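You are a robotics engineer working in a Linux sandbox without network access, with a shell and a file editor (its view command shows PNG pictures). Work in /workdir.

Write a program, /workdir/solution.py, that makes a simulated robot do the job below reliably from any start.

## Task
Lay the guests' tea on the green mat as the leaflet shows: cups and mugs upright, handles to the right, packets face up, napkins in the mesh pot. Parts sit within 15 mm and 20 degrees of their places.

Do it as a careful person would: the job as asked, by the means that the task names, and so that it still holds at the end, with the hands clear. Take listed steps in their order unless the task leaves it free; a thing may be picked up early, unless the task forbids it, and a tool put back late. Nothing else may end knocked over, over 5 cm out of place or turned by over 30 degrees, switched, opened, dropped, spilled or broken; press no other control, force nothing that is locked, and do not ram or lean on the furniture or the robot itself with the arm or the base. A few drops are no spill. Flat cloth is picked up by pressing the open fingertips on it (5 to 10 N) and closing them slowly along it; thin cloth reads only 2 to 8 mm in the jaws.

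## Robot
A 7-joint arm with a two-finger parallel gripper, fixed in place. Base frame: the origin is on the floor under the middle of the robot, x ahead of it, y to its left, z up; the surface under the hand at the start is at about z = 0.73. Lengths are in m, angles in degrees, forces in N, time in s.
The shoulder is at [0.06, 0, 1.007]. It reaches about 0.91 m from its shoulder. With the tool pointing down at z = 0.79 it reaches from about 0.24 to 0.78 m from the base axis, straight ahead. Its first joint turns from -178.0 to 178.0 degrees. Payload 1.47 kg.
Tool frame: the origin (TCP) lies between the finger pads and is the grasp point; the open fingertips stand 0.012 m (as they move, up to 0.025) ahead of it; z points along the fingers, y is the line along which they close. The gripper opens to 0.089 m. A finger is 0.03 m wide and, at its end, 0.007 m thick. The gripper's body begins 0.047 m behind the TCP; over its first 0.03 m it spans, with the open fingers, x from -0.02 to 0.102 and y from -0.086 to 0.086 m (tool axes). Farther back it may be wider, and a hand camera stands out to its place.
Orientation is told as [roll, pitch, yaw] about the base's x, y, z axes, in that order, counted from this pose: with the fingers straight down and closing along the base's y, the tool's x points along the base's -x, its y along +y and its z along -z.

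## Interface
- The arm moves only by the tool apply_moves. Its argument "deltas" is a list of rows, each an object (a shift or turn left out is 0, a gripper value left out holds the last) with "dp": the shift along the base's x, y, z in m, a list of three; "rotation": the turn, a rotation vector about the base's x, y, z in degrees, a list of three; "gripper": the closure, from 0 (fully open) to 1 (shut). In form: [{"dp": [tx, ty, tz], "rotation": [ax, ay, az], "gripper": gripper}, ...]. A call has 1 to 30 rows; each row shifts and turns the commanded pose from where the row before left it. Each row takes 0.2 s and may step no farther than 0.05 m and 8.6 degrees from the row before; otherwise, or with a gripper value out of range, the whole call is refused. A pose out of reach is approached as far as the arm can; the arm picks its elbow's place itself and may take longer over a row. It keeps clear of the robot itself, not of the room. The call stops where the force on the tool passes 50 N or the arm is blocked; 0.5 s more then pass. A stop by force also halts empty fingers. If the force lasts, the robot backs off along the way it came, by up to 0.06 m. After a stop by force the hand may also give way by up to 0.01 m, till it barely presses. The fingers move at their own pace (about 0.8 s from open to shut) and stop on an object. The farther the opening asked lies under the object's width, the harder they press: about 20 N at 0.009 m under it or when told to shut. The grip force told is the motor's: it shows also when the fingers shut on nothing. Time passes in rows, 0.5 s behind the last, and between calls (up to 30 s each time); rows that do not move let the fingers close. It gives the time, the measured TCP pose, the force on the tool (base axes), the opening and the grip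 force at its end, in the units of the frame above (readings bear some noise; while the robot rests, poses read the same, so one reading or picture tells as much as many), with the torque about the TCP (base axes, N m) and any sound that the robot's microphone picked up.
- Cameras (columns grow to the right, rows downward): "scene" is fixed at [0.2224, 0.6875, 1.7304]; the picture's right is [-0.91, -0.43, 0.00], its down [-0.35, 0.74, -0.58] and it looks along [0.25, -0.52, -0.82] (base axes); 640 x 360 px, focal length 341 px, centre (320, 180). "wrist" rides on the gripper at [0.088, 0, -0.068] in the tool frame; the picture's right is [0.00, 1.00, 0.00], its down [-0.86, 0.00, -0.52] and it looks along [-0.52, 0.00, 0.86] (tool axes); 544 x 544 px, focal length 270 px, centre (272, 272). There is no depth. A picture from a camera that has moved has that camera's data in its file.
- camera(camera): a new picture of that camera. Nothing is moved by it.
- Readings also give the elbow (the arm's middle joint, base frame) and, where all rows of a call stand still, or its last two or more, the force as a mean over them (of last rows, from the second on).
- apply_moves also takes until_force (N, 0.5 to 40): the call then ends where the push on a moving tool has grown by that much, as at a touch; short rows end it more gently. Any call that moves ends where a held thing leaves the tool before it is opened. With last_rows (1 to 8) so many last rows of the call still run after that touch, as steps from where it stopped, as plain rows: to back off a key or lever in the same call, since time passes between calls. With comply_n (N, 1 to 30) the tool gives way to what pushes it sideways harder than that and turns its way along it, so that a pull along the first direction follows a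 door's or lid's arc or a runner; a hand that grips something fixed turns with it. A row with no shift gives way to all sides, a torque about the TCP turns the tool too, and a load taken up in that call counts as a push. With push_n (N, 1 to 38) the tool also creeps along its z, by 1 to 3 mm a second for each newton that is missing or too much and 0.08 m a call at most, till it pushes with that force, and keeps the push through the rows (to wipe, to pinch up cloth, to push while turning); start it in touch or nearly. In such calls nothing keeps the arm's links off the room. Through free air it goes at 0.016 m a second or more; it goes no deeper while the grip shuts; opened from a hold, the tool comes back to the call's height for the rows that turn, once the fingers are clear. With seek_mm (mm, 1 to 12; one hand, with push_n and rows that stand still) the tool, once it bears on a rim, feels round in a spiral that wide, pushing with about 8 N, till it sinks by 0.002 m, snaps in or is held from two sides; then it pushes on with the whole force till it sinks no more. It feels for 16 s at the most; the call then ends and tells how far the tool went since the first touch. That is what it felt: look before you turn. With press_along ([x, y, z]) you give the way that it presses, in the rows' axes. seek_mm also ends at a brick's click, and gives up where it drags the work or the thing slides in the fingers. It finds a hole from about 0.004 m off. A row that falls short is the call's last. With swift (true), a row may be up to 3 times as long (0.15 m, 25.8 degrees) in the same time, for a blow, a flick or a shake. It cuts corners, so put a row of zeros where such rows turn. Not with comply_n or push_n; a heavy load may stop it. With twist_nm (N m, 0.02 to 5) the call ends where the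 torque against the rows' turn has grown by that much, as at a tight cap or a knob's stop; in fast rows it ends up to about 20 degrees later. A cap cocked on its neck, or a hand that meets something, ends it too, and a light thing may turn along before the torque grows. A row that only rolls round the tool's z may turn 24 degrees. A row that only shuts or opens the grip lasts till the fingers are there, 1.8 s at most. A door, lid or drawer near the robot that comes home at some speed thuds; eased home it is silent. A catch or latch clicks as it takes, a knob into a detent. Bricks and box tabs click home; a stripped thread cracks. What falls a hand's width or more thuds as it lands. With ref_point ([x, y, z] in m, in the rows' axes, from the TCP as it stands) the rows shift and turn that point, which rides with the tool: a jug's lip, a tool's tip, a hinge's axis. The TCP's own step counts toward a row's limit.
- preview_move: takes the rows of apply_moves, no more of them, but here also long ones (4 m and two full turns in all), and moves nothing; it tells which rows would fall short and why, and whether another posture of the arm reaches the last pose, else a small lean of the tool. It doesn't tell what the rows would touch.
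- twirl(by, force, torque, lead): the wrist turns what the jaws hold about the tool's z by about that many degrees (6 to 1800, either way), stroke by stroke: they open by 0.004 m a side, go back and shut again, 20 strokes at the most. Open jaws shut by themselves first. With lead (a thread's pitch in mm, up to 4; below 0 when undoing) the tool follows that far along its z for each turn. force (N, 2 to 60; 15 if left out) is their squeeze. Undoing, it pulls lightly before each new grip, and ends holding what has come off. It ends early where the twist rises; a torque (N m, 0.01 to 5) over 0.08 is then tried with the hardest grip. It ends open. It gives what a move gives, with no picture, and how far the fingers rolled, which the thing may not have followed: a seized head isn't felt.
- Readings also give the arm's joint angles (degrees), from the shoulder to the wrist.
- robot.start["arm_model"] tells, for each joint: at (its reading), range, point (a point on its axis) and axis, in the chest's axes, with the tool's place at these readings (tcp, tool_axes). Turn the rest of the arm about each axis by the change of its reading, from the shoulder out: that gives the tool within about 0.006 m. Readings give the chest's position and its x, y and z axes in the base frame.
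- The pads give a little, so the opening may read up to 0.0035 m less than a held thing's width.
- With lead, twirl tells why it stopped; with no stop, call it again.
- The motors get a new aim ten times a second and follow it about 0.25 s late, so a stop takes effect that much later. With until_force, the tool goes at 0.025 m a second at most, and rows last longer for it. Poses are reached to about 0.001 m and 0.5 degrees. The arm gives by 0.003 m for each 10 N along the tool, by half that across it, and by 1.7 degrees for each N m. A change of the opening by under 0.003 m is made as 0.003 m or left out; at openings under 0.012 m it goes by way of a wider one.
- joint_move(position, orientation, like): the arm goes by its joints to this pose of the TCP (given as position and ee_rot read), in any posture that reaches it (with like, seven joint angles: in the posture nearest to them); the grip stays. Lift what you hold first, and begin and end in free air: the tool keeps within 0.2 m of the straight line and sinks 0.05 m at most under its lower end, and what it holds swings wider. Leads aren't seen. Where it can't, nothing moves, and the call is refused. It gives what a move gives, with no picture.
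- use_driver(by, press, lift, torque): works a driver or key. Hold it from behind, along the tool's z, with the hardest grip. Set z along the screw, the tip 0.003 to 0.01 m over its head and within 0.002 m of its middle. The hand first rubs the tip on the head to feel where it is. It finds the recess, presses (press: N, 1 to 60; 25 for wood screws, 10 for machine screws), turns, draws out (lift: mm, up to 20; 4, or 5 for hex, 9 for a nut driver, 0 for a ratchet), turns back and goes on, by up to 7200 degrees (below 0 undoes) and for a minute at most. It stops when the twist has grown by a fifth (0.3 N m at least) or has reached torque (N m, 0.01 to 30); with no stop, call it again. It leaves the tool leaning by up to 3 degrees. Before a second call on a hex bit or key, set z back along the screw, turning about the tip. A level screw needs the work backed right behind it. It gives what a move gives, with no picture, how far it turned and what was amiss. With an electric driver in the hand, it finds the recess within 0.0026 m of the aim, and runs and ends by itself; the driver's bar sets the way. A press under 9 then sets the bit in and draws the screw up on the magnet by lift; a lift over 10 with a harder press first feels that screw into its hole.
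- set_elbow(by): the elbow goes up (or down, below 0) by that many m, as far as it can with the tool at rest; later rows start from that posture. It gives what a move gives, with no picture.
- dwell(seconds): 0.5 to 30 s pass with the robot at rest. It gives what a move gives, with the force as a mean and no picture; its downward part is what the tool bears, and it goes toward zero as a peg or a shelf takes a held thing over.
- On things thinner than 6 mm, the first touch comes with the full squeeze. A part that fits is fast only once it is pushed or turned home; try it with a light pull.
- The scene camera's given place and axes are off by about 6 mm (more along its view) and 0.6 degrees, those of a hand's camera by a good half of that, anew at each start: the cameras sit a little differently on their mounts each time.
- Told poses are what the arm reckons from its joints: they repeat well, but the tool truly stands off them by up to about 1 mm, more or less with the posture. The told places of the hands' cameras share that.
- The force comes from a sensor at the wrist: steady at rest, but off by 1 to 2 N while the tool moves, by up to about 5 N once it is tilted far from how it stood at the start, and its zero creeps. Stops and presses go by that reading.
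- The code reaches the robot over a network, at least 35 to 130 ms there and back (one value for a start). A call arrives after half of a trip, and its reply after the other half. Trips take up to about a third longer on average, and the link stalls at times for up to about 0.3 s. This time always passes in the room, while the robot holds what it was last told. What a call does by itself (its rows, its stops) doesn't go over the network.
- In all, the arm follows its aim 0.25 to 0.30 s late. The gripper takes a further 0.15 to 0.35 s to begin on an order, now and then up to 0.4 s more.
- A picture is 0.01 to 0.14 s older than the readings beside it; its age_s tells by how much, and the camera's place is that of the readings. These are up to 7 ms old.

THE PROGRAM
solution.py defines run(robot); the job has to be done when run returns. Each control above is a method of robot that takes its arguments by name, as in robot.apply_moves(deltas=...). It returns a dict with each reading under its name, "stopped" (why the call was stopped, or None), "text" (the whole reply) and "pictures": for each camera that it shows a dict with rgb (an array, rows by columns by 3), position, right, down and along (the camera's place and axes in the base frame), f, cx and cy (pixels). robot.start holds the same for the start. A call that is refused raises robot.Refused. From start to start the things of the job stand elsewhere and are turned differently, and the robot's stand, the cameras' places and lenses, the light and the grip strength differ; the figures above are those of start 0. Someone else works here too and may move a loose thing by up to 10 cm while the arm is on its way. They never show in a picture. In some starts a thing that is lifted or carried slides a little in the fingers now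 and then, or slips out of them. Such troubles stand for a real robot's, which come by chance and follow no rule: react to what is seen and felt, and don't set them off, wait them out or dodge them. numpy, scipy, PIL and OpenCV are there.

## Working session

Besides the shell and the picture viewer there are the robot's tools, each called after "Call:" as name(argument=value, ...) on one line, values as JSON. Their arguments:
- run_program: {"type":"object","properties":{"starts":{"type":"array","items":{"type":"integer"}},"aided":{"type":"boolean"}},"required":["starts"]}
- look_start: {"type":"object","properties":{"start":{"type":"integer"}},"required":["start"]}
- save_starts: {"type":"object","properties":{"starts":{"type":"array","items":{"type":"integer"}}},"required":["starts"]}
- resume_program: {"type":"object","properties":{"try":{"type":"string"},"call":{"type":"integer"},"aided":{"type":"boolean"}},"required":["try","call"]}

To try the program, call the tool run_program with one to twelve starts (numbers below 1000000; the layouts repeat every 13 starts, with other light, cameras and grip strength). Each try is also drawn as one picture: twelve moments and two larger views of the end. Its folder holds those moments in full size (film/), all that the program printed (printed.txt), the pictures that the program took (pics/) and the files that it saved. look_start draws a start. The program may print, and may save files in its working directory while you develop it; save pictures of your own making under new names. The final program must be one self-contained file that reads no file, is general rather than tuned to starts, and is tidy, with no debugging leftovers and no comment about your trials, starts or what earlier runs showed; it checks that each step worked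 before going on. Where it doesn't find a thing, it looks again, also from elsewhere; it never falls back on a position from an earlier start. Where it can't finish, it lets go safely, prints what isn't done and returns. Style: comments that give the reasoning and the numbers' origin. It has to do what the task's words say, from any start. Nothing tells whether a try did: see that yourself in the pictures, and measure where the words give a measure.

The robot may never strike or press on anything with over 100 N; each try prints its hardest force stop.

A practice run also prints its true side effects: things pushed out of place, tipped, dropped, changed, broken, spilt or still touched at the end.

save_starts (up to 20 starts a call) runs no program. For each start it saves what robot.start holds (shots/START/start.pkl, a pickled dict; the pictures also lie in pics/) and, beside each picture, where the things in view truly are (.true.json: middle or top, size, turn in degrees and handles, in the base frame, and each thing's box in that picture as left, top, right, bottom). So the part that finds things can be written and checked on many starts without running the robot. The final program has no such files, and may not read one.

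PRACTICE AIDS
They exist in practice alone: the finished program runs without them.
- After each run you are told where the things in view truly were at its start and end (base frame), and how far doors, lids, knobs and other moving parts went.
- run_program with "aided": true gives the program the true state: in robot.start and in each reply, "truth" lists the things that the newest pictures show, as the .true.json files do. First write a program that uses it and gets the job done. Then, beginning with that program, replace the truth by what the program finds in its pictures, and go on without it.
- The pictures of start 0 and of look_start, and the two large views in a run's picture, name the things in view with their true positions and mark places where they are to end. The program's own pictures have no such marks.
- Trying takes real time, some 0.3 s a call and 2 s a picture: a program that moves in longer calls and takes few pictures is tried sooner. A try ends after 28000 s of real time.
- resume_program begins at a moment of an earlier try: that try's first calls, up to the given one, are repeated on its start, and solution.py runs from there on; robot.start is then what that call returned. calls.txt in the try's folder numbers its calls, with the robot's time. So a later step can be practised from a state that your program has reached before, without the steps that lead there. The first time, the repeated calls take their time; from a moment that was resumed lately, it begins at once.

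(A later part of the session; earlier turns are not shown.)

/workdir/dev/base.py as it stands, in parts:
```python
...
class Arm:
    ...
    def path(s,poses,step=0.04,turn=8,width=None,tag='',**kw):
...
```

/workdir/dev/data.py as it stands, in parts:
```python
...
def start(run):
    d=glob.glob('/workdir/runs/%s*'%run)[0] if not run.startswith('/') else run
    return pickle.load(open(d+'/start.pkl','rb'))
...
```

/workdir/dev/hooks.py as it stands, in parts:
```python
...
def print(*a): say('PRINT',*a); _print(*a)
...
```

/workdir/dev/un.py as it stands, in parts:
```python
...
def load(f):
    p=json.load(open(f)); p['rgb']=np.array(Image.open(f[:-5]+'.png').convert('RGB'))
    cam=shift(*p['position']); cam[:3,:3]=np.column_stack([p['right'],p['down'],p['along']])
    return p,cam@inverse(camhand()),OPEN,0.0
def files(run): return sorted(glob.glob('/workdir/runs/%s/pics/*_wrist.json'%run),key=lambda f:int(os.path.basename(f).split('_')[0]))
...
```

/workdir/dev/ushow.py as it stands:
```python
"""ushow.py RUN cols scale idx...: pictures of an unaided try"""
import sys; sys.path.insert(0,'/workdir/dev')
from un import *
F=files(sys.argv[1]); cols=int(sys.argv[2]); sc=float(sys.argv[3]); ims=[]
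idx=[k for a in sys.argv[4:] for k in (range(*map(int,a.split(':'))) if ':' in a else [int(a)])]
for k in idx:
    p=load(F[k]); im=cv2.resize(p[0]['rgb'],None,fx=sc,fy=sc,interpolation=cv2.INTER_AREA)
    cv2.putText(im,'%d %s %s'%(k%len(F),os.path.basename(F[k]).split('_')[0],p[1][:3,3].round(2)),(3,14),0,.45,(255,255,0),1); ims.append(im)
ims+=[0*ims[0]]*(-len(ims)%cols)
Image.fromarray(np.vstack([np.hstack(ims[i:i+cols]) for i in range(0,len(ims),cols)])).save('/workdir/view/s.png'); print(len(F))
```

View /workdir/view/s.png

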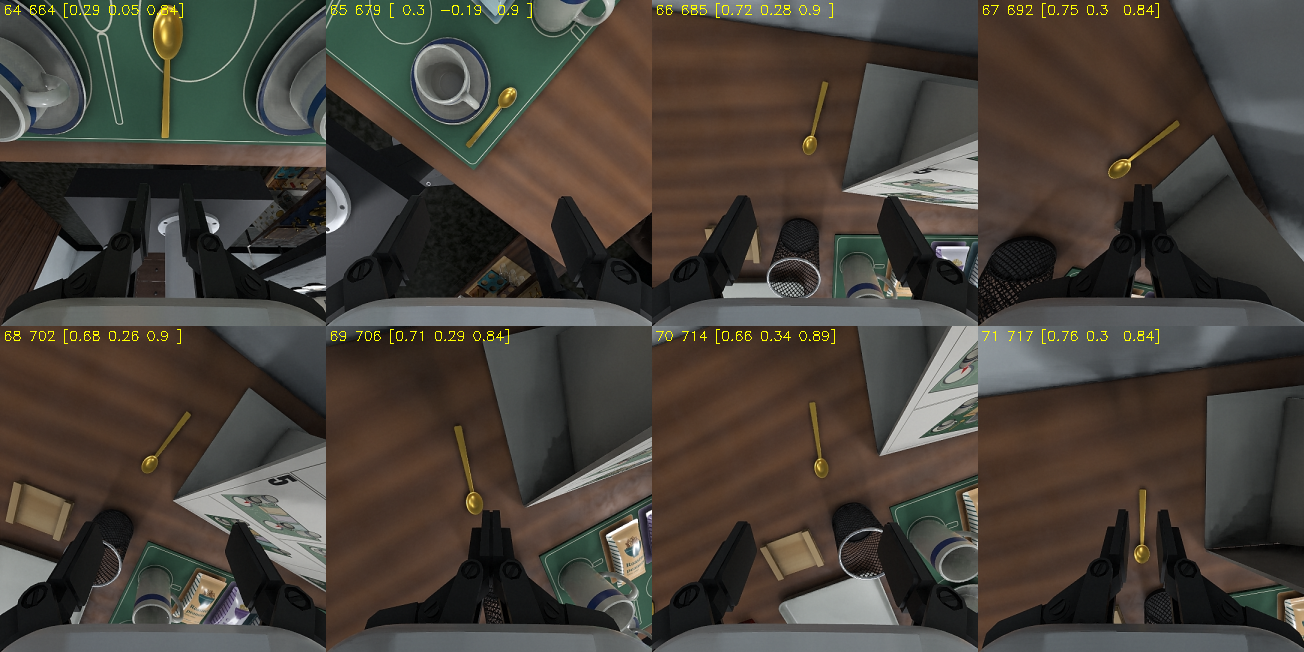

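View /workdir/runs/039_start144/film.png

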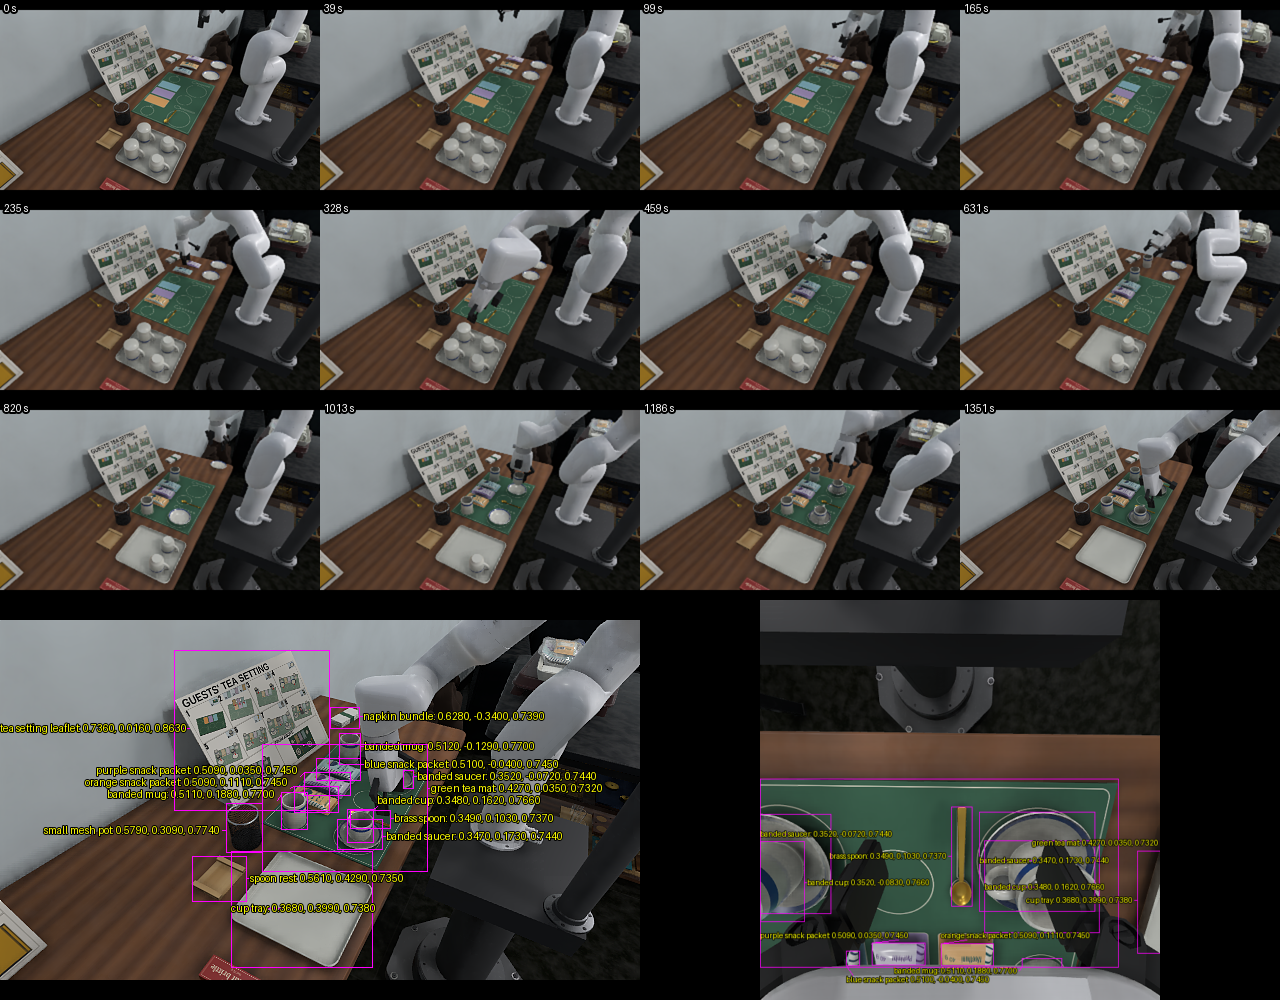

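```bash
cd /workdir && cat src/2_arm.py; cat dev/res.py; cat build.sh
```

```text
# ---------------------------------------------------------------------------- the arm

OPEN = 0.089
DOWN = turn(X, 180)             # fingers down, with the camera's side of the hand toward +x
TOLD_ZERO = turn(Y, 180)        # the pose from which the robot counts its orientation
CAMERA_PLACE = np.array([0.088, 0.0, -0.068])


def finger_swing(width):
    """The angle (rad) of the 55 mm links that carry the fingers, as seen in the pictures."""
    return np.arcsin((width / 2 - 0.009) / 0.055)


def finger_reach(width):
    """How far the fingertips stand ahead of the TCP: 12 mm when open, 25 mm when shut."""
    return 0.055 * np.cos(finger_swing(width)) - 0.030


def hand_at(point, yaw=0.0, tilt=0.0, roll=0.0):
    """A tool pose whose camera side faces yaw. A tilt above zero raises the camera side."""
    return shift(*point) @ turn(Z, yaw) @ DOWN @ turn(Y, tilt) @ turn(X, roll)


def finger_balls(width):
    """Balls (x, y, z, radius) in the tool frame that fill both pads."""
    tip, pad = finger_reach(width), width / 2
    balls = [(x, pad + 0.0035, tip - back, 0.0035) for back in (0.0035, 0.009) for x in (-0.0115, 0, 0.0115)]
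    balls += [(x, pad + 0.006, tip - back, 0.006) for back in (0.018, 0.027, 0.036) for x in (-0.009, 0, 0.009)]
    return np.vstack([balls, np.array(balls) * (1, -1, 1, 1)])


def knuckle_balls(width):
    """Balls that fill the links between the pads and the gripper's body."""
    tip, pad = finger_reach(width), width / 2
    balls = [(x, pad + out, tip - back, 0.008)
             for out, back in ((0.009, 0.046), (0.017, 0.054), (0.026, 0.061)) for x in (-0.005, 0.005)]
    root = np.array([0, 0.035, -0.091])
    bend = root + turn(X, np.degrees(finger_swing(OPEN) - finger_swing(width)))[:3, :3] @ (0, 0.044, 0.019)
    pivot = np.array([0, pad + 0.026, tip - 0.061])
    balls += [(*point, 0.007) for point in (bend, (bend + pivot) / 2, (2 * bend + root) / 3)]
    return np.vstack([balls, np.array(balls) * (1, -1, 1, 1)])


# The gripper's body, the flange, the camera on its strut and the plug opposite it.
BODY_BALLS = np.array(
    [(x, y, -0.058, 0.011) for x in (-0.017, 0, 0.017) for y in np.linspace(-0.04, 0.04, 5)]
    + [(0, y, -0.085, 0.034) for y in (-0.02, 0, 0.02)] + [(0, y, -0.122, 0.039) for y in (-0.015, 0.015)]
    + [(0, 0, z, 0.043) for z in (-0.155, -0.185, -0.215)] + [(0, 0, -0.255, 0.052)]
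    + [(0.094, 0, -0.080, 0.022), (0.062, 0, -0.105, 0.014), (-0.045, 0, -0.102, 0.022)])


class Kinematics:
    """The arm's model from robot.start, solved for many poses at once."""

    def __init__(self, start):
        model = start["arm_model"]
        chest = np.eye(4)
        chest[:3, :3], chest[:3, 3] = np.transpose(start["chest axes"]), start["chest position"]
        self.zero = np.array(model["at"])
        # 6 degrees in reserve, since the arm's own choice of elbow differs a little from ours.
        self.low, self.high = np.transpose(model["range"]) + np.array([[6.0], [-6.0]])
        self.points = apply(chest, model["point"])
        self.axes = unit(np.array(model["axis"]) @ chest[:3, :3].T)
        self.tool = np.eye(4)
        self.tool[:3, :3], self.tool[:3, 3] = np.transpose(model["tool_axes"]), model["tcp"]
        self.tool = chest @ self.tool
        self.shoulder = self.points[1]

    def forward(self, joints):
        """The tool's poses, with a point on each joint's axis and that axis."""
        chain = np.tile(np.eye(4), (len(joints), 1, 1))
        points, axes = [], []
        for point, axis, angle in zip(self.points, self.axes, np.radians(joints - self.zero).T):
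            points.append(chain[:, :3, :3] @ point + chain[:, :3, 3])
            axes.append(chain[:, :3, :3] @ axis)
            link = np.tile(np.eye(4), (len(joints), 1, 1))
            link[:, :3, :3] = Rotation.from_rotvec(angle[:, None] * axis).as_matrix()
            link[:, :3, 3] = point - link[:, :3, :3] @ point
            chain = chain @ link
        return chain @ self.tool, np.stack(points, axis=1), np.stack(axes, axis=1)

    def refine(self, poses, joints, rounds):
        """Damped least squares that draws the elbow upright. Gives the joints and which hit."""
        for _ in range(rounds):
            tools, points, axes = self.forward(joints)
            twist = Rotation.from_matrix(poses[:, :3, :3] @ np.swapaxes(tools[:, :3, :3], 1, 2)).as_rotvec()
            error = np.hstack([poses[:, :3, 3] - tools[:, :3, 3], 0.25 * twist])
            rates = np.concatenate([np.cross(axes, tools[:, None, :3, 3] - points), 0.25 * axes], axis=2)
            pull = np.zeros_like(joints)
            pull[:, 2] = -0.1 * np.radians(joints[:, 2])
            rest = error - np.einsum("nji,nj->ni", rates, pull)
            solved = np.linalg.solve(np.swapaxes(rates, 1, 2) @ rates + 1e-4 * np.eye(6), rest[..., None])
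            step = np.degrees(pull + (rates @ solved)[..., 0])
            step *= np.minimum(1, 20 / (np.abs(step).max(axis=1, keepdims=True) + 1e-9))
            joints = np.clip(joints + step, self.low, self.high)
        return joints, norm(error) < 0.001

    def solve(self, poses):
        """Joints in the plain posture: the elbow up, the arm swung toward the wrist."""
        joints = np.tile([0.0, 0, 0, 100, 0, 78, 0], (len(poses), 1))
        joints[:, 0] = bearing(poses[:, :3, 3] - 0.2 * poses[:, :3, 2] - self.shoulder)
        joints[:, 6] = wrap(joints[:, 0] - yaw_of(poses))
        joints, hit = self.refine(poses, np.clip(joints, self.low, self.high), 22)
        # A nearly straight elbow is slow and soft, a forearm rolled far over is a dead end, and
        # at a nearly straight wrist the arm flips into other postures.
        return joints, hit & (joints[:, 3] > 27) & (np.abs(joints[:, 4]) < 115) & (joints[:, 5] > 20)

    @staticmethod
    def unwound(joints):
        """The same posture, without the half turn that the first and third joint may have made against each other."""
        if abs(joints[2]) < 90:
            return joints
        return np.r_[wrap(joints[0] + 180), -joints[1], wrap(joints[2] + 180), joints[3:]]

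    def wrist_balls(self, joints):
        """Balls (n, m, 4) that fill the wrist's housing and the forearm."""
        _, points, axes = self.forward(joints)
        wrist = points[:, 5]
        centres = [wrist + 0.035 * axes[:, 5], wrist - 0.035 * axes[:, 5]]
        centres += [wrist - back * axes[:, 4] for back in (0.0, 0.06, 0.12, 0.18, 0.24)]
        radii = np.tile([[0.05]] * 2 + [[0.06]] * 5, (len(joints), 1, 1))
        return np.concatenate([np.stack(centres, axis=1), radii], axis=2)


def yaw_of(poses):
    """Where the camera side of a tool pose faces, once its lean is taken out."""
    return np.degrees(np.arctan2(poses[..., 1, 0] + poses[..., 0, 1], poses[..., 0, 0] - poses[..., 1, 1]))


def blend(start, end, spin=None, count=1, step=0.02):
    """At least count poses from start to end, at most a step and 7 degrees apart.

    The hand turns about z by spin, or else the short way round, while its lean changes evenly.
    """
    yaws = yaw_of(start), yaw_of(end)
    spin = wrap(yaws[1] - yaws[0]) if spin is None else spin
    leans = [Rotation.from_matrix((turn(Z, -yaw) @ pose @ DOWN)[:3, :3]).as_rotvec(degrees=True)
             for yaw, pose in zip(yaws, (start, end))]
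    way = end[:3, 3] - start[:3, 3]
    count = max(count, int(max(norm(way) / step, (abs(spin) + norm(leans[1] - leans[0])) / 7)) + 1)
    return np.array([shift(*(start[:3, 3] + part * way)) @ turn(Z, yaws[0] + part * spin)
                     @ turn(leans[0] + part * (leans[1] - leans[0]), 1.0) @ DOWN
                     for part in np.arange(1, count + 1) / count])


class Arm:
    """Sends moves, and keeps the commanded pose, from which the robot counts its rows."""

    def __init__(self, robot):
        self.robot = robot
        self.kinematics = Kinematics(robot.start)
        self._read(robot.start)
        self.aim = self.pose

    def _read(self, reply):
        self.pose = shift(*reply["position"])
        self.pose[:3, :3] = Rotation.from_euler("xyz", reply["ee_rot"], degrees=True).as_matrix()
        self.pose = self.pose @ TOLD_ZERO
        self.joints = np.array(reply["joint angles"])
        self.width, self.squeeze = reply["grip_width"], reply["grasp_force"]
        if reply["stopped"]:
            self.aim = self.pose
        return reply["stopped"]

    def _call(self, control, **arguments):
        try:
            return self._read(control(**arguments))
        except self.robot.Refused as refusal:
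            self.aim = self.pose
            raise Mishap(f"the robot refused a move ({refusal})") from refusal

    def follow(self, poses, touch=None):
        """Goes through the poses, one row each. With touch (N) it ends at a contact.

        Returns why the robot stopped, or None.
        """
        options = {} if touch is None else {"until_force": touch}
        for stretch in np.array_split(poses, -(-len(poses) // (30 if touch else 12))):
            rows = []
            for pose in stretch:
                # The robot reads a row to 0.1 mm and 0.01 degrees, so the rest is carried over to the next.
                origin = self.aim[:3, 3]
                step = (pose[:3, 3] - origin).round(4)
                rotation = Rotation.from_matrix(pose[:3, :3] @ self.aim[:3, :3].T).as_rotvec(degrees=True).round(2)
                rows.append({"dp": step.tolist(), "rotation": rotation.tolist()})
                self.aim = shift(*origin + step) @ turn(rotation, 1.0) @ shift(*-origin) @ self.aim
            stopped = self._call(self.robot.apply_moves, deltas=rows, **options)
            # On long moves the elbow drifts sideways, which the plans do not foresee.
            if not stopped and touch is None and abs(self.joints[2]) > 15:
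                stopped = self._call(self.robot.set_elbow, by=0.3)
            if stopped:
                return stopped
        # Poses are reached to about 1 mm and 0.5 degrees, so far more means that it fell short.
        if norm(self.pose[:3, 3] - self.aim[:3, 3]) > 0.006 or angle_between(self.pose, self.aim) > 3:
            self.aim = self.pose
            return "it fell short"
        return None

    def go(self, pose, touch=None):
        return self.follow(blend(self.aim, pose), touch)

    def drag(self, way, force):
        """Shifts the hand slowly by a level way while it presses down with the force, and lifts it off."""
        rows = [{"dp": [0, 0, 0]}] * 4 + [{"dp": (way / 26).tolist()}] * 26
        self._call(self.robot.apply_moves, deltas=rows, push_n=force, press_along=[0, 0, -1])
        self._call(self.robot.apply_moves, deltas=[{"dp": [0, 0, 0.01]}] * 2)
        self.aim = self.pose

    def grip(self, width):
        closure = float(np.clip(1 - width / OPEN, 0, 1))
        self._call(self.robot.apply_moves, deltas=[{"gripper": closure}])

    def change_posture(self, pose):
        """Goes to the pose by the joints, into the plain posture. Only for free air."""
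        joints, _ = self.kinematics.solve(pose[None])
        angles = Rotation.from_matrix((pose @ inverse(TOLD_ZERO))[:3, :3]).as_euler("xyz", degrees=True)
        self._call(self.robot.joint_move, position=pose[:3, 3].tolist(), orientation=angles.tolist(),
                   like=joints[0].tolist())
        self.aim = self.pose



_run2=run
def run(robot):
    if 'scene' not in robot.start.get('pictures',{}):
        robot.start.setdefault('pictures',{})['scene']=robot.camera(camera='scene')['pictures']['scene']
    if 'arm_model' not in robot.start:
        _print('no arm model',list(robot.start))
    _run2(robot)
_su=Job.set_up
def _su2(s):
    shot=_su(s); c=shot.sample(grid(s.room.mat,0.14,0.19,0.005)).reshape(-1,3); c=c[np.isfinite(c[:,0])]
    c=c[c[:,1]<np.percentile(c[:,1],45)]; d=np.median(c,axis=0)-MAT_COLOUR+(0.03,0.01,0); say('TINT',s.tint,d)
    s.tint=s.tint+d; shot.colours-=d.astype(np.float32); return shot
Job.set_up=_su2
#!/bin/bash
cd /workdir
cat src/[0-9]*.py > core.py
if [ "$1" = dev ]; then shift; cat core.py dev/wrap.py $(for f in "$@"; do echo dev/$f.py; done) > solution.py; else cp core.py solution.py; fi
python3 -m py_compile solution.py && wc -l solution.py
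```

```bash
cd /workdir && cat > solution.py <<'E'
import pickle
def run(robot):
    s={k:v for k,v in robot.start.items() if k!='pictures'}
    print(s.get('text'))
    pickle.dump(s,open('state.pkl','wb'))
E
cat dev/mock.py
```

```text
# kinematic mock: python3 dev/mock.py [-v] [-j seed] layouts...
import sys,time,warnings,os,copy; sys.path.insert(0,'/workdir/dev'); warnings.simplefilter('ignore')
from data import *
import core
class Fake:
    Refused=RuntimeError
    def __init__(s,st):
        s.start=st; s.K=Kinematics(st); s.q=np.array(st['joint angles'],float); s.aim=pose_of(st); s.w=OPEN; s.obj=0; s.rows=s.calls=0; s.min6=99; s.max3=0
    def rep(s):
        s.calls+=1; p=s.K.forward(s.q[None])[0][0]
        return {'position':p[:3,3].tolist(),'ee_rot':Rotation.from_matrix((p@inverse(TOLD_ZERO))[:3,:3]).as_euler('xyz',degrees=True).tolist(),'joint angles':s.q.tolist(),'grip_width':s.w,'grasp_force':0,'stopped':None}
    def step(s):
        for _ in range(4):
            t,p,a=s.K.forward(s.q[None]); t,p,a=t[0],p[0],a[0]
            e=np.r_[s.aim[:3,3]-t[:3,3],.25*Rotation.from_matrix(s.aim[:3,:3]@t[:3,:3].T).as_rotvec()]
            J=np.hstack([np.cross(a,t[:3,3]-p),.25*a]).T
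            s.q=np.clip(s.q+np.clip(np.degrees(J.T@np.linalg.solve(J@J.T+1e-4*np.eye(6),e)),-10,10),s.K.low-6,s.K.high+6)
        s.min6=min(s.min6,s.q[5]); s.max3=max(s.max3,abs(s.q[2]))
    def apply_moves(s,deltas,until_force=None,**k):
        assert 1<=len(deltas)<=30
        for r in deltas:
            s.rows+=1
            if 'gripper' in r: s.w=max(OPEN*(1-r['gripper']),s.obj); continue
            assert norm(np.array(r['dp']))<.05 and norm(np.array(r.setdefault('rotation',[0,0,0])))<8.6,r
            a=turn(r['rotation'],1.)@s.aim; a[:3,3]=s.aim[:3,3]+r['dp']; s.aim=a; s.step()
        return s.rep()
    def set_elbow(s,by): s.q=s.K.refine(s.aim[None],s.q[None],12)[0][0]; return s.rep()
    def joint_move(s,position,orientation,like):
        s.aim=pose_of({'position':position,'ee_rot':orientation}); s.q=s.K.refine(s.aim[None],np.array([like]),12)[0][0]; return s.rep()
core.print=print
V='-v' in sys.argv
def uv(j,p): q=inverse(j.room.mat)@p; return '(%.2f %.2f %.0f)'%(*q[:2,3],bearing(q[:,0]) if abs(q[2,0])<.5 else bearing(-q[:,2]))
class Mock(Job):
    def survey(s):
        c='/tmp/room_%s.pkl'%s.d[-2:]
        mat,S=survey(s.d,[0,4,5,6,7,8])
        s.room=Room(mat); s.planner=Planner(s.arm,s.room); s.home=viewing(mat[:3,3],bearing(mat[:,0]),0,.4); s.arm.change_posture(s.home)
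        r=s.room
        if os.path.exists(c):
            r.fixtures,r.votes,ps=pickle.load(open(c,'rb')); r._measure()
            for p,(i,q) in zip(r.parts,ps): p.shape,p.pose,p.lost=p.shapes[i],q,False
        else:
            s.real=True; s.map_room(S); s.real=False
            pickle.dump((r.fixtures,r.votes,[(p.shapes.index(p.shape),p.pose) for p in r.parts]),open(c,'wb'))
        s.log=[]; s.pics=0
        if s.rng is not None:
            for p in r.parts:
                if s.rng.random()<.5: s.jump(p)
    def jump(s,p):
        r=s.room
        for _ in range(50):
            a=s.rng.uniform(0,360); d=s.rng.uniform(.04,.1); q=shift(*(d*turn(Z,a)[:3,0]))@p.pose@turn(Z,s.rng.uniform(-25,25))
            pts=apply(q,p.shape.balls[:,:3])
            if min(x.distance(pts).min() for x in r.solids(p))>.01 and r.lookup(r.top.astype(float),pts).min()>.9 and norm(q[:2,3])<.8 and (p.name in('cup','mug') or r.lookup(r.free,pts).min()>0): s.wipe(p); p.pose=q; return
    def wipe(s,p): pass
    def touch(s,goal,force):
        if not s.held and force<=2.5: goal=shift(z=.005 if force==2 else .008)@goal; Job.touch(s,goal,force); return True
        return Job.touch(s,goal,force)
    def draw_near(s,p):
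        a=uv(s,p.pose); r=Job.draw_near(s,p)
        if r: s.log.append('DRAW %s %s -> %s %s'%(p.name,a,uv(s,p.pose),s.arm.joints.round())); core.print('draw')
        return r
    real=False
    def recover(s): core.print('mishap',str(sys.exc_info()[1])); Job.recover(s)
    def shoot(s): s.pics+=1
    def finds(s,part,shot,points):
        if s.real: return Job.finds(s,part,shot,points)
        return [(1,part.shape,part.pose)]
    def shows(s,*a): return True
    def face_down(s,*a): return False
    def seize(s,part,grips,hand):
        s.robot.obj=grips.width; Job.seize(s,part,grips,hand); s.robot.obj=0; s.wipe(part)
        q=s.arm.joints
        s.log.append('%s%d %s lean%.0f'%(part.name[:6],(part.shapes+[part.shape]).index(part.shape),uv(s,part.pose),np.degrees(np.arccos(-hand[2,2])))+(' q%s'%q.round().astype(int).tolist() if V else ''))
    def drive(s,path):
        if s.held:
            P=s.held[0]; B=apply(np.array(path)@inverse(s.held[2]),P.shape.balls[:,:3])[...,2].min(axis=1)-s.room.table
            s.carry=' h %.0f/%.0f/%.0f n%d'%(1e3*B[:8].max(),1e3*B.mean(),1e3*B.max(),len(B)); s.H+=B.tolist(); s.H0.append(B[:8].max())
            s.tracks.append((P.name,(np.array(path)@inverse(s.held[2]))[:,:3,3],B))
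        Job.drive(s,path)
    H=[];H0=[];tracks=[]
    def deliver(s,t):
        Job.deliver(s,t); s.log[-1]+=' -> '+uv(s,t)+s.carry+(' q%s'%s.arm.joints.round().astype(int).tolist() if V else '')
_note=Room.note; Room.note=lambda s,shot: shot is None or _note(s,shot)
def one(d,seed=None):
    msgs=[]; core.print=lambda *a:msgs.append(' '.join(a))
    f=Fake(start(d)); j=Mock(f); j.d=d; j.rng=None if seed is None else np.random.default_rng(seed*100+int(d[-2:])); t=time.time()
    try: msgs+=j.work()
    except Mishap as e: msgs.append('FATAL %s'%e)
    from collections import Counter
    print('L%d seed %s grips %d pics %d rows %d calls %d min6 %.0f max3 %.0f h0 %.0f h %.0f/%.0f t %.0f'%(int(d[-2:])%13,seed,len(j.log),j.pics,f.rows,f.calls,f.min6,f.max3,1e3*np.mean(j.H0),1e3*np.mean(j.H),1e3*np.percentile(j.H,90),time.time()-t),dict(Counter(msgs)),[p.name+uv(j,p.pose) for p in j.room.parts if not p.within(*PASSABLE)],flush=True)
    if V: print('\n'.join('   '+l for l in j.log))
    im=np.zeros((500,800,3),np.uint8); im[:]=(40,40,40); r=j.room
    def px(p): q=apply(inverse(r.mat),np.atleast_2d(p)); return np.column_stack([480-q[:,1]*700,330-q[:,0]*700]).astype(np.int32)
    for c in px(r.cells[r.top]): cv2.circle(im,tuple(c.tolist()),1,(40,60,90),-1)
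    for c in px(r.cells[r.top&(r.free==0)]): cv2.circle(im,tuple(c.tolist()),1,(110,110,110),-1)
    for so in r.solids():
        if so.reach<.5: cv2.polylines(im,[cv2.convexHull(px(skin(so)[:,:3]))],True,(255,255,255),1)
    for n,T,B in j.tracks:
        q=px(T)
        for a,b,h in zip(q,q[1:],B[1:]): cv2.line(im,tuple(a.tolist()),tuple(b.tolist()),(0,255,0) if h<.04 else (0,255,255) if h<.07 else (0,128,255) if h<.1 else (0,0,255),1)
    cv2.imwrite('/tmp/track%d.png'%(int(d[-2:])%13),im)
    return j
if __name__=='__main__':
    a=[x for x in sys.argv[1:] if x!='-v']; seed=None
    if a and a[0]=='-j': seed=int(a[1]); a=a[2:]
    for d in SURVEYS:
        if not a or str(int(d[-2:])%13) in a: one(d,seed)
```

Call:
resume_program(try="039_start144", call=677)

```text
start 144: the program ran to its end; ended at 1351 s after 0 calls; force stops 0; side effects: none; picture: runs/040_start144/film.png
truly, at the start (base frame, m): banded saucer middle [0.327, -0.25, 0.74], turned 180.0 degrees; banded cup middle [0.308, 0.443, 0.762], turned -172.0 degrees; banded mug middle [0.415, 0.446, 0.77], turned -172.0 degrees; brass spoon middle [0.784, 0.28, 0.733], turned 166.0 degrees; banded saucer middle [0.32, -0.4, 0.74], turned 152.0 degrees; banded cup middle [0.311, 0.351, 0.762], turned 179.0 degrees; banded mug middle [0.418, 0.354, 0.77], turned 179.0 degrees; brass spoon middle [0.39, 0.183, 0.737], turned 85.0 degrees; orange snack packet middle [0.492, -0.308, 0.741], turned -88.0 degrees; purple snack packet middle [0.491, -0.41, 0.741], turned -90.0 degrees; blue snack packet middle [0.504, -0.223, 0.741], turned -89.0 degrees; small mesh pot middle [0.579, 0.309, 0.774], turned 166.0 degrees; napkin bundle middle [0.628, -0.34, 0.739], turned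 -13.0 degrees
truly, at the end (base frame, m): banded saucer middle [0.347, 0.173, 0.744], turned 91.0 degrees; banded cup middle [0.348, 0.162, 0.766], turned -90.0 degrees; banded mug middle [0.511, 0.188, 0.77], turned -91.0 degrees; brass spoon middle [0.349, 0.103, 0.737], turned 0.0 degrees; banded saucer middle [0.352, -0.072, 0.744], turned -179.0 degrees; banded cup middle [0.352, -0.083, 0.766], turned -90.0 degrees; banded mug middle [0.512, -0.129, 0.77], turned -91.0 degrees; orange snack packet middle [0.509, 0.111, 0.745], turned -90.0 degrees; purple snack packet middle [0.509, 0.035, 0.745], turned -90.0 degrees; blue snack packet middle [0.51, -0.04, 0.745], turned -91.0 degrees; small mesh pot middle [0.579, 0.309, 0.774], turned 166.0 degrees; napkin bundle middle [0.628, -0.34, 0.739], turned -13.0 degrees; green tea mat middle [0.427, 0.035, 0.732], turned -90.0 degrees; cup tray middle [0.368, 0.399, 0.738], turned -88.0 degrees; spoon rest middle [0.561, 0.429, 0.735], turned -90.0 degrees; tea setting leaflet middle [0.736, 0.016, 0.863], turned -98.0 degrees
t: 1350.7
position: [0.3057, 0.103, 0.8222]
ee_rot: [0.1, 15.3, 0.4]
wrist_force: [-0.3, 0.0, 0.3]
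mean force: [-0.54, 0.04, 0.26]
moment: [0.0, -0.06, -0.03]
grip_width: 0.0889
grasp_force: 0.1
joint angles: [-17.9, -16.4, 38.2, 155.2, 18.3, 54.2, -175.4]
elbow: [0.0289, 0.0441, 1.3002]
joints allow a turn about the tool's z of: [200.0, 0.0]
chest position: [-0.0001, -0.0001, 1.0069]
chest axes: [[1.0, 0.0, 0.0], [0.0, 1.0, 0.0], [0.0, 0.0, 1.0]]
```

```bash
cd /workdir && ./build.sh >/dev/null; grep -v -E "^[0-9]+ [0-9.]+ s [a-z_]+$" runs/039_start149/calls.txt | head; python3 - <<'E'
import sys; sys.path.insert(0,'dev')
from un import *
F=files('039_start149')
print(' | '.join('%d:%s %s'%(k,os.path.basename(f).split('_')[0],load(f)[1][:3,3].round(2).tolist()) for k,f in enumerate(F) if k>8))
E
```

```text
9:044 [0.48, 0.44, 1.05] | 10:053 [0.57, -0.31, 0.9] | 11:061 [0.61, -0.26, 0.84] | 12:080 [0.54, 0.16, 0.91] | 13:083 [0.6, 0.17, 0.91] | 14:087 [0.63, 0.16, 0.84] | 15:101 [0.54, 0.16, 0.91] | 16:109 [0.52, -0.36, 0.9] | 17:115 [0.46, 0.09, 1.01] | 18:121 [0.59, -0.36, 0.83] | 19:135 [0.54, 0.09, 0.91] | 20:140 [0.53, -0.17, 0.9] | 21:147 [0.6, -0.17, 0.84] | 22:165 [0.54, 0.01, 0.91] | 23:168 [0.46, 0.37, 0.93] | 24:172 [0.52, 0.37, 0.86] | 25:185 [0.39, 0.22, 0.93] | 26:195 [0.43, 0.18, 0.86] | 27:231 [0.45, 0.11, 0.93] | 28:239 [0.44, 0.18, 0.86] | 29:256 [0.61, 0.0, 0.93] | 30:260 [0.47, 0.5, 0.93] | 31:264 [0.52, 0.47, 0.86] | 32:277 [0.39, 0.22, 0.93] | 33:285 [0.44, 0.18, 0.86] | 34:314 [0.45, 0.11, 0.93] | 35:319 [0.44, 0.18, 0.86] | 36:331 [0.61, 0.18, 0.93] | 37:338 [0.38, -0.25, 0.9] | 38:346 [0.35, -0.3, 0.82] | 39:361 [0.39, 0.21, 0.9] | 40:367 [0.38, -0.38, 0.9] | 41:376 [0.53, -0.27, 0.82] | 42:389 [0.4, 0.02, 0.91] | 43:393 [0.36, 0.41, 0.92] | 44:403 [0.41, 0.37, 0.85] | 45:439 [0.53, -0.24, 0.92] | 46:446 [0.5, -0.31, 0.86] | 47:463 [0.43, 0.05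, 0.93] | 48:471 [0.39, 0.53, 0.92] | 49:487 [0.41, 0.46, 0.85] | 50:524 [0.53, -0.24, 0.92] | 51:532 [0.51, -0.31, 0.86] | 52:553 [0.45, 0.29, 0.93] | 53:559 [0.76, 0.35, 0.88] | 54:561 [0.62, 0.38, 0.94] | 55:566 [0.69, 0.37, 0.88] | 56:581 [0.47, -0.34, 0.93] | 57:585 [0.46, 0.07, 1.0] | 58:590 [0.76, 0.35, 0.88] | 59:596 [0.83, 0.32, 0.84] | 60:606 [0.69, 0.33, 0.89] | 61:609 [0.76, 0.34, 0.88] | 62:611 [0.77, 0.33, 0.78] | 63:620 [0.83, 0.32, 0.84] | 64:630 [0.68, 0.3, 0.9] | 65:632 [0.73, 0.32, 0.88] | 66:636 [0.74, 0.34, 0.78] | 67:641 [0.81, 0.32, 0.84] | 68:652 [0.72, 0.32, 0.9] | 69:655 [0.77, 0.37, 0.84] | 70:664 [0.73, 0.31, 0.9] | 71:667 [0.76, 0.37, 0.84] | 72:687 [0.46, -0.23, 0.89] | 73:696 [0.53, -0.16, 0.84] | 74:715 [0.39, -0.12, 0.9] | 75:722 [0.39, 0.55, 0.89] | 76:729 [0.49, 0.57, 0.84] | 77:746 [0.38, 0.15, 0.9] | 78:754 [0.47, -0.33, 0.94] | 79:760 [0.53, -0.33, 0.88] | 80:772 [0.41, 0.09, 0.94] | 81:777 [0.7, -0.25, 0.9] | 82:780 [0.77, -0.25, 0.86] | 83:789 [0.56, -0.27, 0.9] | 84:791 [0.68, -0.28, 0.9] | 85:796 [0.73, -0.23, 0.84] | 86:812 [0.58, -0.16, 0.9] | 87:816 [0.58, -0.18, 0.84] | 88:838 [0.41, 0.08, 1.02] | 89:841 [0.46, 0.09, 0.99]
```

View /workdir/runs/039_start149/film.png

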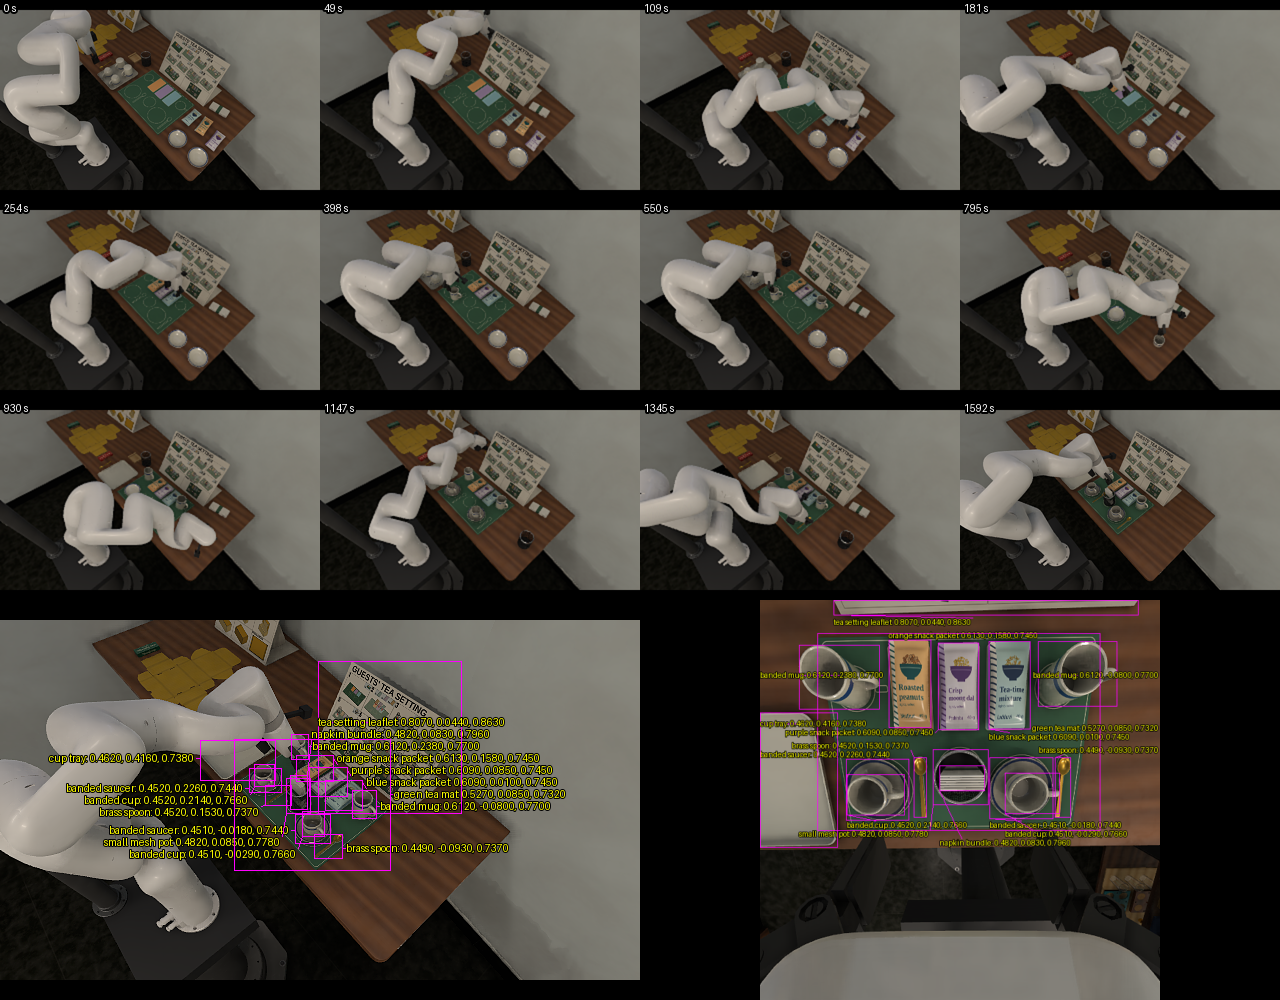

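```bash
cd /workdir && python3 dev/ushow.py 039_start149 5 0.5 11:16 58:72 81:87; awk '{printf "%s:%.1f%s ", $1, $2-p, ($4=="apply_moves"?"":substr($4,1,1)); p=$2}' runs/039_start149/calls.txt | tr ' ' '\n' | sed -n '55,100p;520,625p' | tr '\n' ' '
```

```text
90
55:2.7 56:1.2 57:1.3 58:1.5 59:2.4 60:1.0s 61:1.8 62:1.0s 63:0.2c 64:2.7 65:1.0s 66:0.1c 67:1.8 68:3.1 69:0.1c 70:3.4 71:1.9 72:1.5 73:3.2 74:1.1 75:2.3 76:1.3 77:1.5 78:1.5 79:3.2 80:0.9s 81:0.1c 82:3.4 83:1.0s 84:2.6 85:1.0s 86:2.5 87:1.2s 88:0.2c 89:2.7 90:1.0s 91:2.5 92:2.2 93:0.1c 94:3.2 95:2.7 96:2.5 97:2.5 98:0.1c 99:3.4 100:1.9 520:2.9 521:2.9 522:1.9 523:2.4 524:1.5 525:1.3 526:2.3 527:0.1c 528:3.4 529:2.9 530:1.2s 531:0.1c 532:4.5 533:1.0s 534:2.6 535:2.5 536:0.1c 537:6.4 538:2.9 539:2.5 540:2.3 541:0.1c 542:3.3 543:2.3 544:6.7 545:1.2 546:1.3 547:1.9 548:3.1 549:2.7 550:1.0s 551:0.1c 552:2.9 553:2.1 554:0.2c 555:3.3 556:0.1c 557:6.4 558:3.4 559:0.9s 560:2.8 561:1.0s 562:2.7 563:1.0s 564:0.1c 565:3.3 566:2.3 567:6.7 568:1.1 569:1.3 570:1.1s 571:1.9 572:3.3 573:2.7 574:0.1c 575:3.6 576:0.1c 577:3.0 578:2.3 579:1.3s 580:0.1c 581:10.3 582:3.0 583:2.5 584:2.5 585:0.1c 586:3.3 587:2.2 588:5.5 589:1.2 590:1.3 591:2.1 592:2.6 593:2.1 594:1.3s 595:0.1c 596:9.1 597:2.4 598:0.1c 599:3.2 600:3.2 601:0.9 602:1.9 603:1.5 604:1.7 605:1.4 606:2.3 607:0.2c 608:6.2 609:2.2 610:0.1c 611:3.2 612:3.0 613:0.9 614:1.4 615:4.3 616:1.0s 617:2.8 618:1.0s 619:2.9 620:1.0s 621:1.1 622:2.3 623:1.3 624:1.3 625:1.0s 
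```

View /workdir/view/s.png

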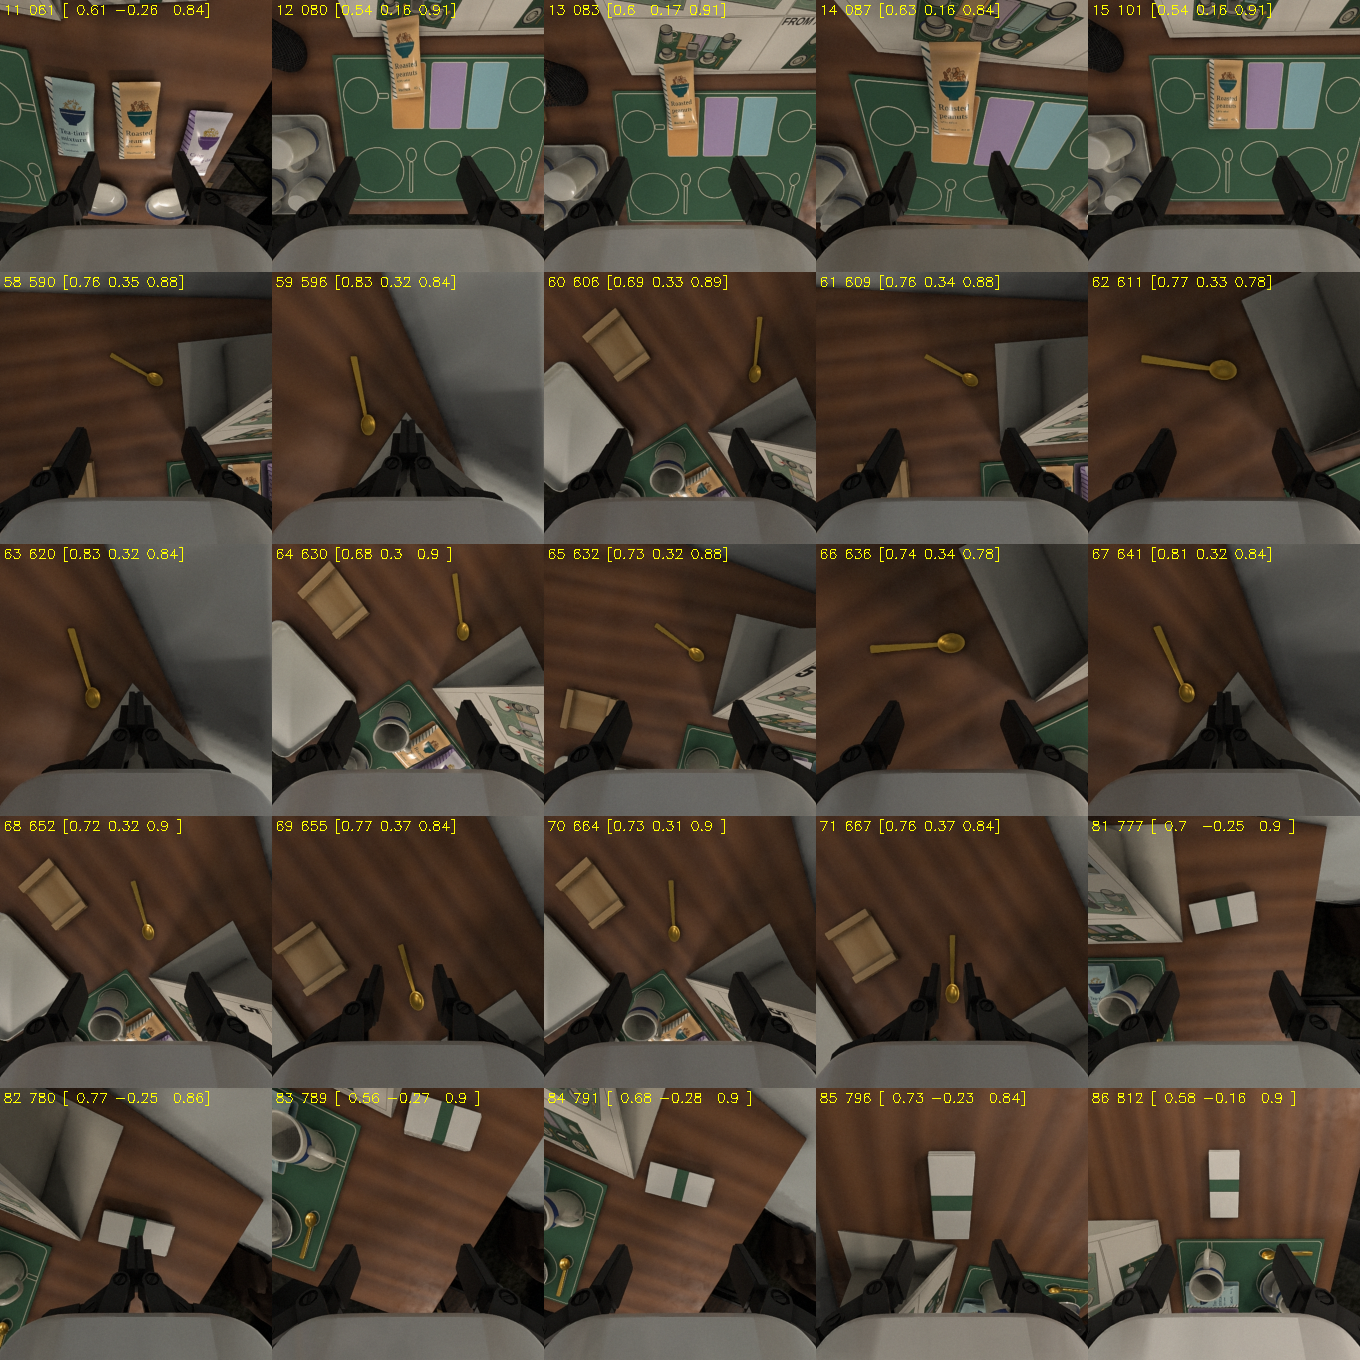

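```bash
cd /workdir && cat > solution.py <<'E'
def run(robot):
    print(robot.start.get('text')[:420])
E
sed -n '69,80p' runs/039_start149/calls.txt | tr '\n' ';'; ls -la runs/040_start144 runs/039_start149 | head -30
```

```text
69 140.6 s camera;70 144.0 s apply_moves;71 145.9 s apply_moves;72 147.4 s apply_moves;73 150.6 s apply_moves;74 151.7 s apply_moves;75 154.0 s apply_moves;76 155.3 s apply_moves;77 156.8 s apply_moves;78 158.3 s apply_moves;79 161.5 s apply_moves;80 162.4 s set_elbow;runs/039_start149:
total 1480
drwxr-xr-x   4 agent agent    4096 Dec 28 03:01 .
drwxr-xr-x 155 agent agent    4096 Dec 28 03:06 ..
-rw-r--r--   1 agent agent   18088 Jan  1  1970 calls.txt
drwxr-xr-x   2 agent agent    4096 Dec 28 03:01 film
-rw-r--r--   1 agent agent 1361315 Jan  1  1970 film.png
drwxr-xr-x   2 agent agent   12288 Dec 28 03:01 pics
-rw-r--r--   1 agent agent       0 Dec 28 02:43 printed.txt
-rw-r--r--   1 agent agent  105025 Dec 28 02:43 solution.py

runs/040_start144:
total 1460
drwxr-xr-x   3 agent agent    4096 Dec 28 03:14 .
drwxr-xr-x 155 agent agent    4096 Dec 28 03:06 ..
-rw-r--r--   1 agent agent   15641 Jan  1  1970 calls.txt
drwxr-xr-x   2 agent agent    4096 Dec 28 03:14 film
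-rw-r--r--   1 agent agent 1453443 Jan  1  1970 film.png
-rw-r--r--   1 agent agent     452 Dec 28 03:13 printed.txt
-rw-r--r--   1 agent agent     157 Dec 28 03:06 solution.py
-rw-r--r--   1 agent agent    1982 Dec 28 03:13 state.pkl
```

Call:
resume_program(try="039_start149", call=72)

```text
start 149: the program ran to its end; ended at 147 s after 0 calls; force stops 0; side effects: guest pack orange is still touched; picture: runs/041_start149/film.png
truly, at the start (base frame, m): banded saucer middle [0.438, -0.217, 0.74], turned -180.0 degrees; banded cup middle [0.404, 0.462, 0.762], turned -174.0 degrees; banded mug middle [0.511, 0.462, 0.77], turned -174.0 degrees; brass spoon middle [0.448, 0.567, 0.733], turned -173.0 degrees; banded saucer middle [0.445, -0.36, 0.74], turned 101.0 degrees; banded cup middle [0.404, 0.369, 0.762], turned 177.0 degrees; banded mug middle [0.512, 0.37, 0.77], turned 177.0 degrees; brass spoon middle [0.862, 0.335, 0.733], turned -124.0 degrees; orange snack packet middle [0.61, -0.261, 0.741], turned -80.0 degrees; purple snack packet middle [0.589, -0.362, 0.741], turned -85.0 degrees; blue snack packet middle [0.599, -0.173, 0.741], turned -89.0 degrees; small mesh pot middle [0.69, 0.375, 0.774], turned -171.0 degrees; napkin bundle middle [0.767, -0.249, 0.739], turned 11.0 degrees; cup tray middle [0.462, 0.416, 0.738], turned -90.0 degrees
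truly, at the end (base frame, m): banded saucer middle [0.438, -0.217, 0.74], turned -180.0 degrees; banded saucer middle [0.445, -0.36, 0.74], turned 101.0 degrees; banded cup middle [0.404, 0.369, 0.762], turned 177.0 degrees; banded mug middle [0.512, 0.37, 0.77], turned 177.0 degrees; orange snack packet middle [0.666, 0.166, 0.749], turned -85.0 degrees; purple snack packet middle [0.589, -0.362, 0.741], turned -85.0 degrees; blue snack packet middle [0.599, -0.173, 0.741], turned -89.0 degrees; napkin bundle middle [0.767, -0.249, 0.739], turned 11.0 degrees; green tea mat middle [0.527, 0.085, 0.732], turned -90.0 degrees; tea setting leaflet middle [0.807, 0.044, 0.863], turned -89.0 degrees; cup tray middle [0.462, 0.416, 0.738], turned -90.0 degrees
t: 147.4
position: [0.6271, 0.1625, 0.7581]
ee_rot: [0.1, -0.3, -174.5]
wrist_force: [-0.2, 0.4, 1.0]
mean force: [-0.08, 0.05, 0.76]
moment: [0.0, 0.0, 0.01]
grip_width: 0.0577
grasp_force: 22.6
joint angles: [25.9, 39.5, -11.4, 97.9, 10.5, 44.0, 3.9]
elbow: [0.2681, 0.0889, 1.2001]
joints allow a turn about the tool's z of: [200.0, -220.0]
chest position: [-0.0, 0.0001, 1.0071]
chest axes: [[1.0, 0.0, 0.0], [0.0, 1
```

Call:
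resume_program(try="039_start149", call=74)

```text
start 149: the program ran to its end; ended at 152 s after 0 calls; force stops 0; side effects: guest pack orange is still touched; picture: runs/042_start149/film.png
truly, at the start (base frame, m): banded saucer middle [0.438, -0.217, 0.74], turned -180.0 degrees; banded cup middle [0.404, 0.462, 0.762], turned -174.0 degrees; banded mug middle [0.511, 0.462, 0.77], turned -174.0 degrees; brass spoon middle [0.448, 0.567, 0.733], turned -173.0 degrees; banded saucer middle [0.445, -0.36, 0.74], turned 101.0 degrees; banded cup middle [0.404, 0.369, 0.762], turned 177.0 degrees; banded mug middle [0.512, 0.37, 0.77], turned 177.0 degrees; brass spoon middle [0.862, 0.335, 0.733], turned -124.0 degrees; orange snack packet middle [0.61, -0.261, 0.741], turned -80.0 degrees; purple snack packet middle [0.589, -0.362, 0.741], turned -85.0 degrees; blue snack packet middle [0.599, -0.173, 0.741], turned -89.0 degrees; small mesh pot middle [0.69, 0.375, 0.774], turned -171.0 degrees; napkin bundle middle [0.767, -0.249, 0.739], turned 11.0 degrees; cup tray middle [0.462, 0.416, 0.738], turned -90.0 degrees
truly, at the end (base frame, m): banded saucer middle [0.438, -0.217, 0.74], turned -180.0 degrees; banded saucer middle [0.445, -0.36, 0.74], turned 101.0 degrees; banded cup middle [0.404, 0.369, 0.762], turned 177.0 degrees; banded mug middle [0.512, 0.37, 0.77], turned 177.0 degrees; orange snack packet middle [0.61, 0.159, 0.761], turned -91.0 degrees; purple snack packet middle [0.589, -0.362, 0.741], turned -85.0 degrees; blue snack packet middle [0.599, -0.173, 0.741], turned -89.0 degrees; napkin bundle middle [0.767, -0.249, 0.739], turned 11.0 degrees; green tea mat middle [0.527, 0.085, 0.732], turned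 -90.0 degrees; tea setting leaflet middle [0.807, 0.044, 0.863], turned -89.0 degrees; cup tray middle [0.462, 0.416, 0.738], turned -90.0 degrees
t: 151.7
position: [0.5705, 0.1592, 0.7703]
ee_rot: [0.0, 0.0, -179.9]
wrist_force: [0.1, 0.2, 0.0]
moment: [-0.04, 0.04, -0.01]
grip_width: 0.0577
grasp_force: 23.1
joint angles: [29.1, 29.3, -12.4, 113.0, 9.6, 38.6, 10.6]
elbow: [0.2299, 0.082, 1.2369]
joints allow a turn about the tool's z of: [190.0, -230.0]
chest position: [-0.0, 0.0001, 1.0071]
chest axes: [[1.0, 0.0, 0.0], [0.0, 1.0, 0.0], [0.0, 0.0, 1.0]]
```

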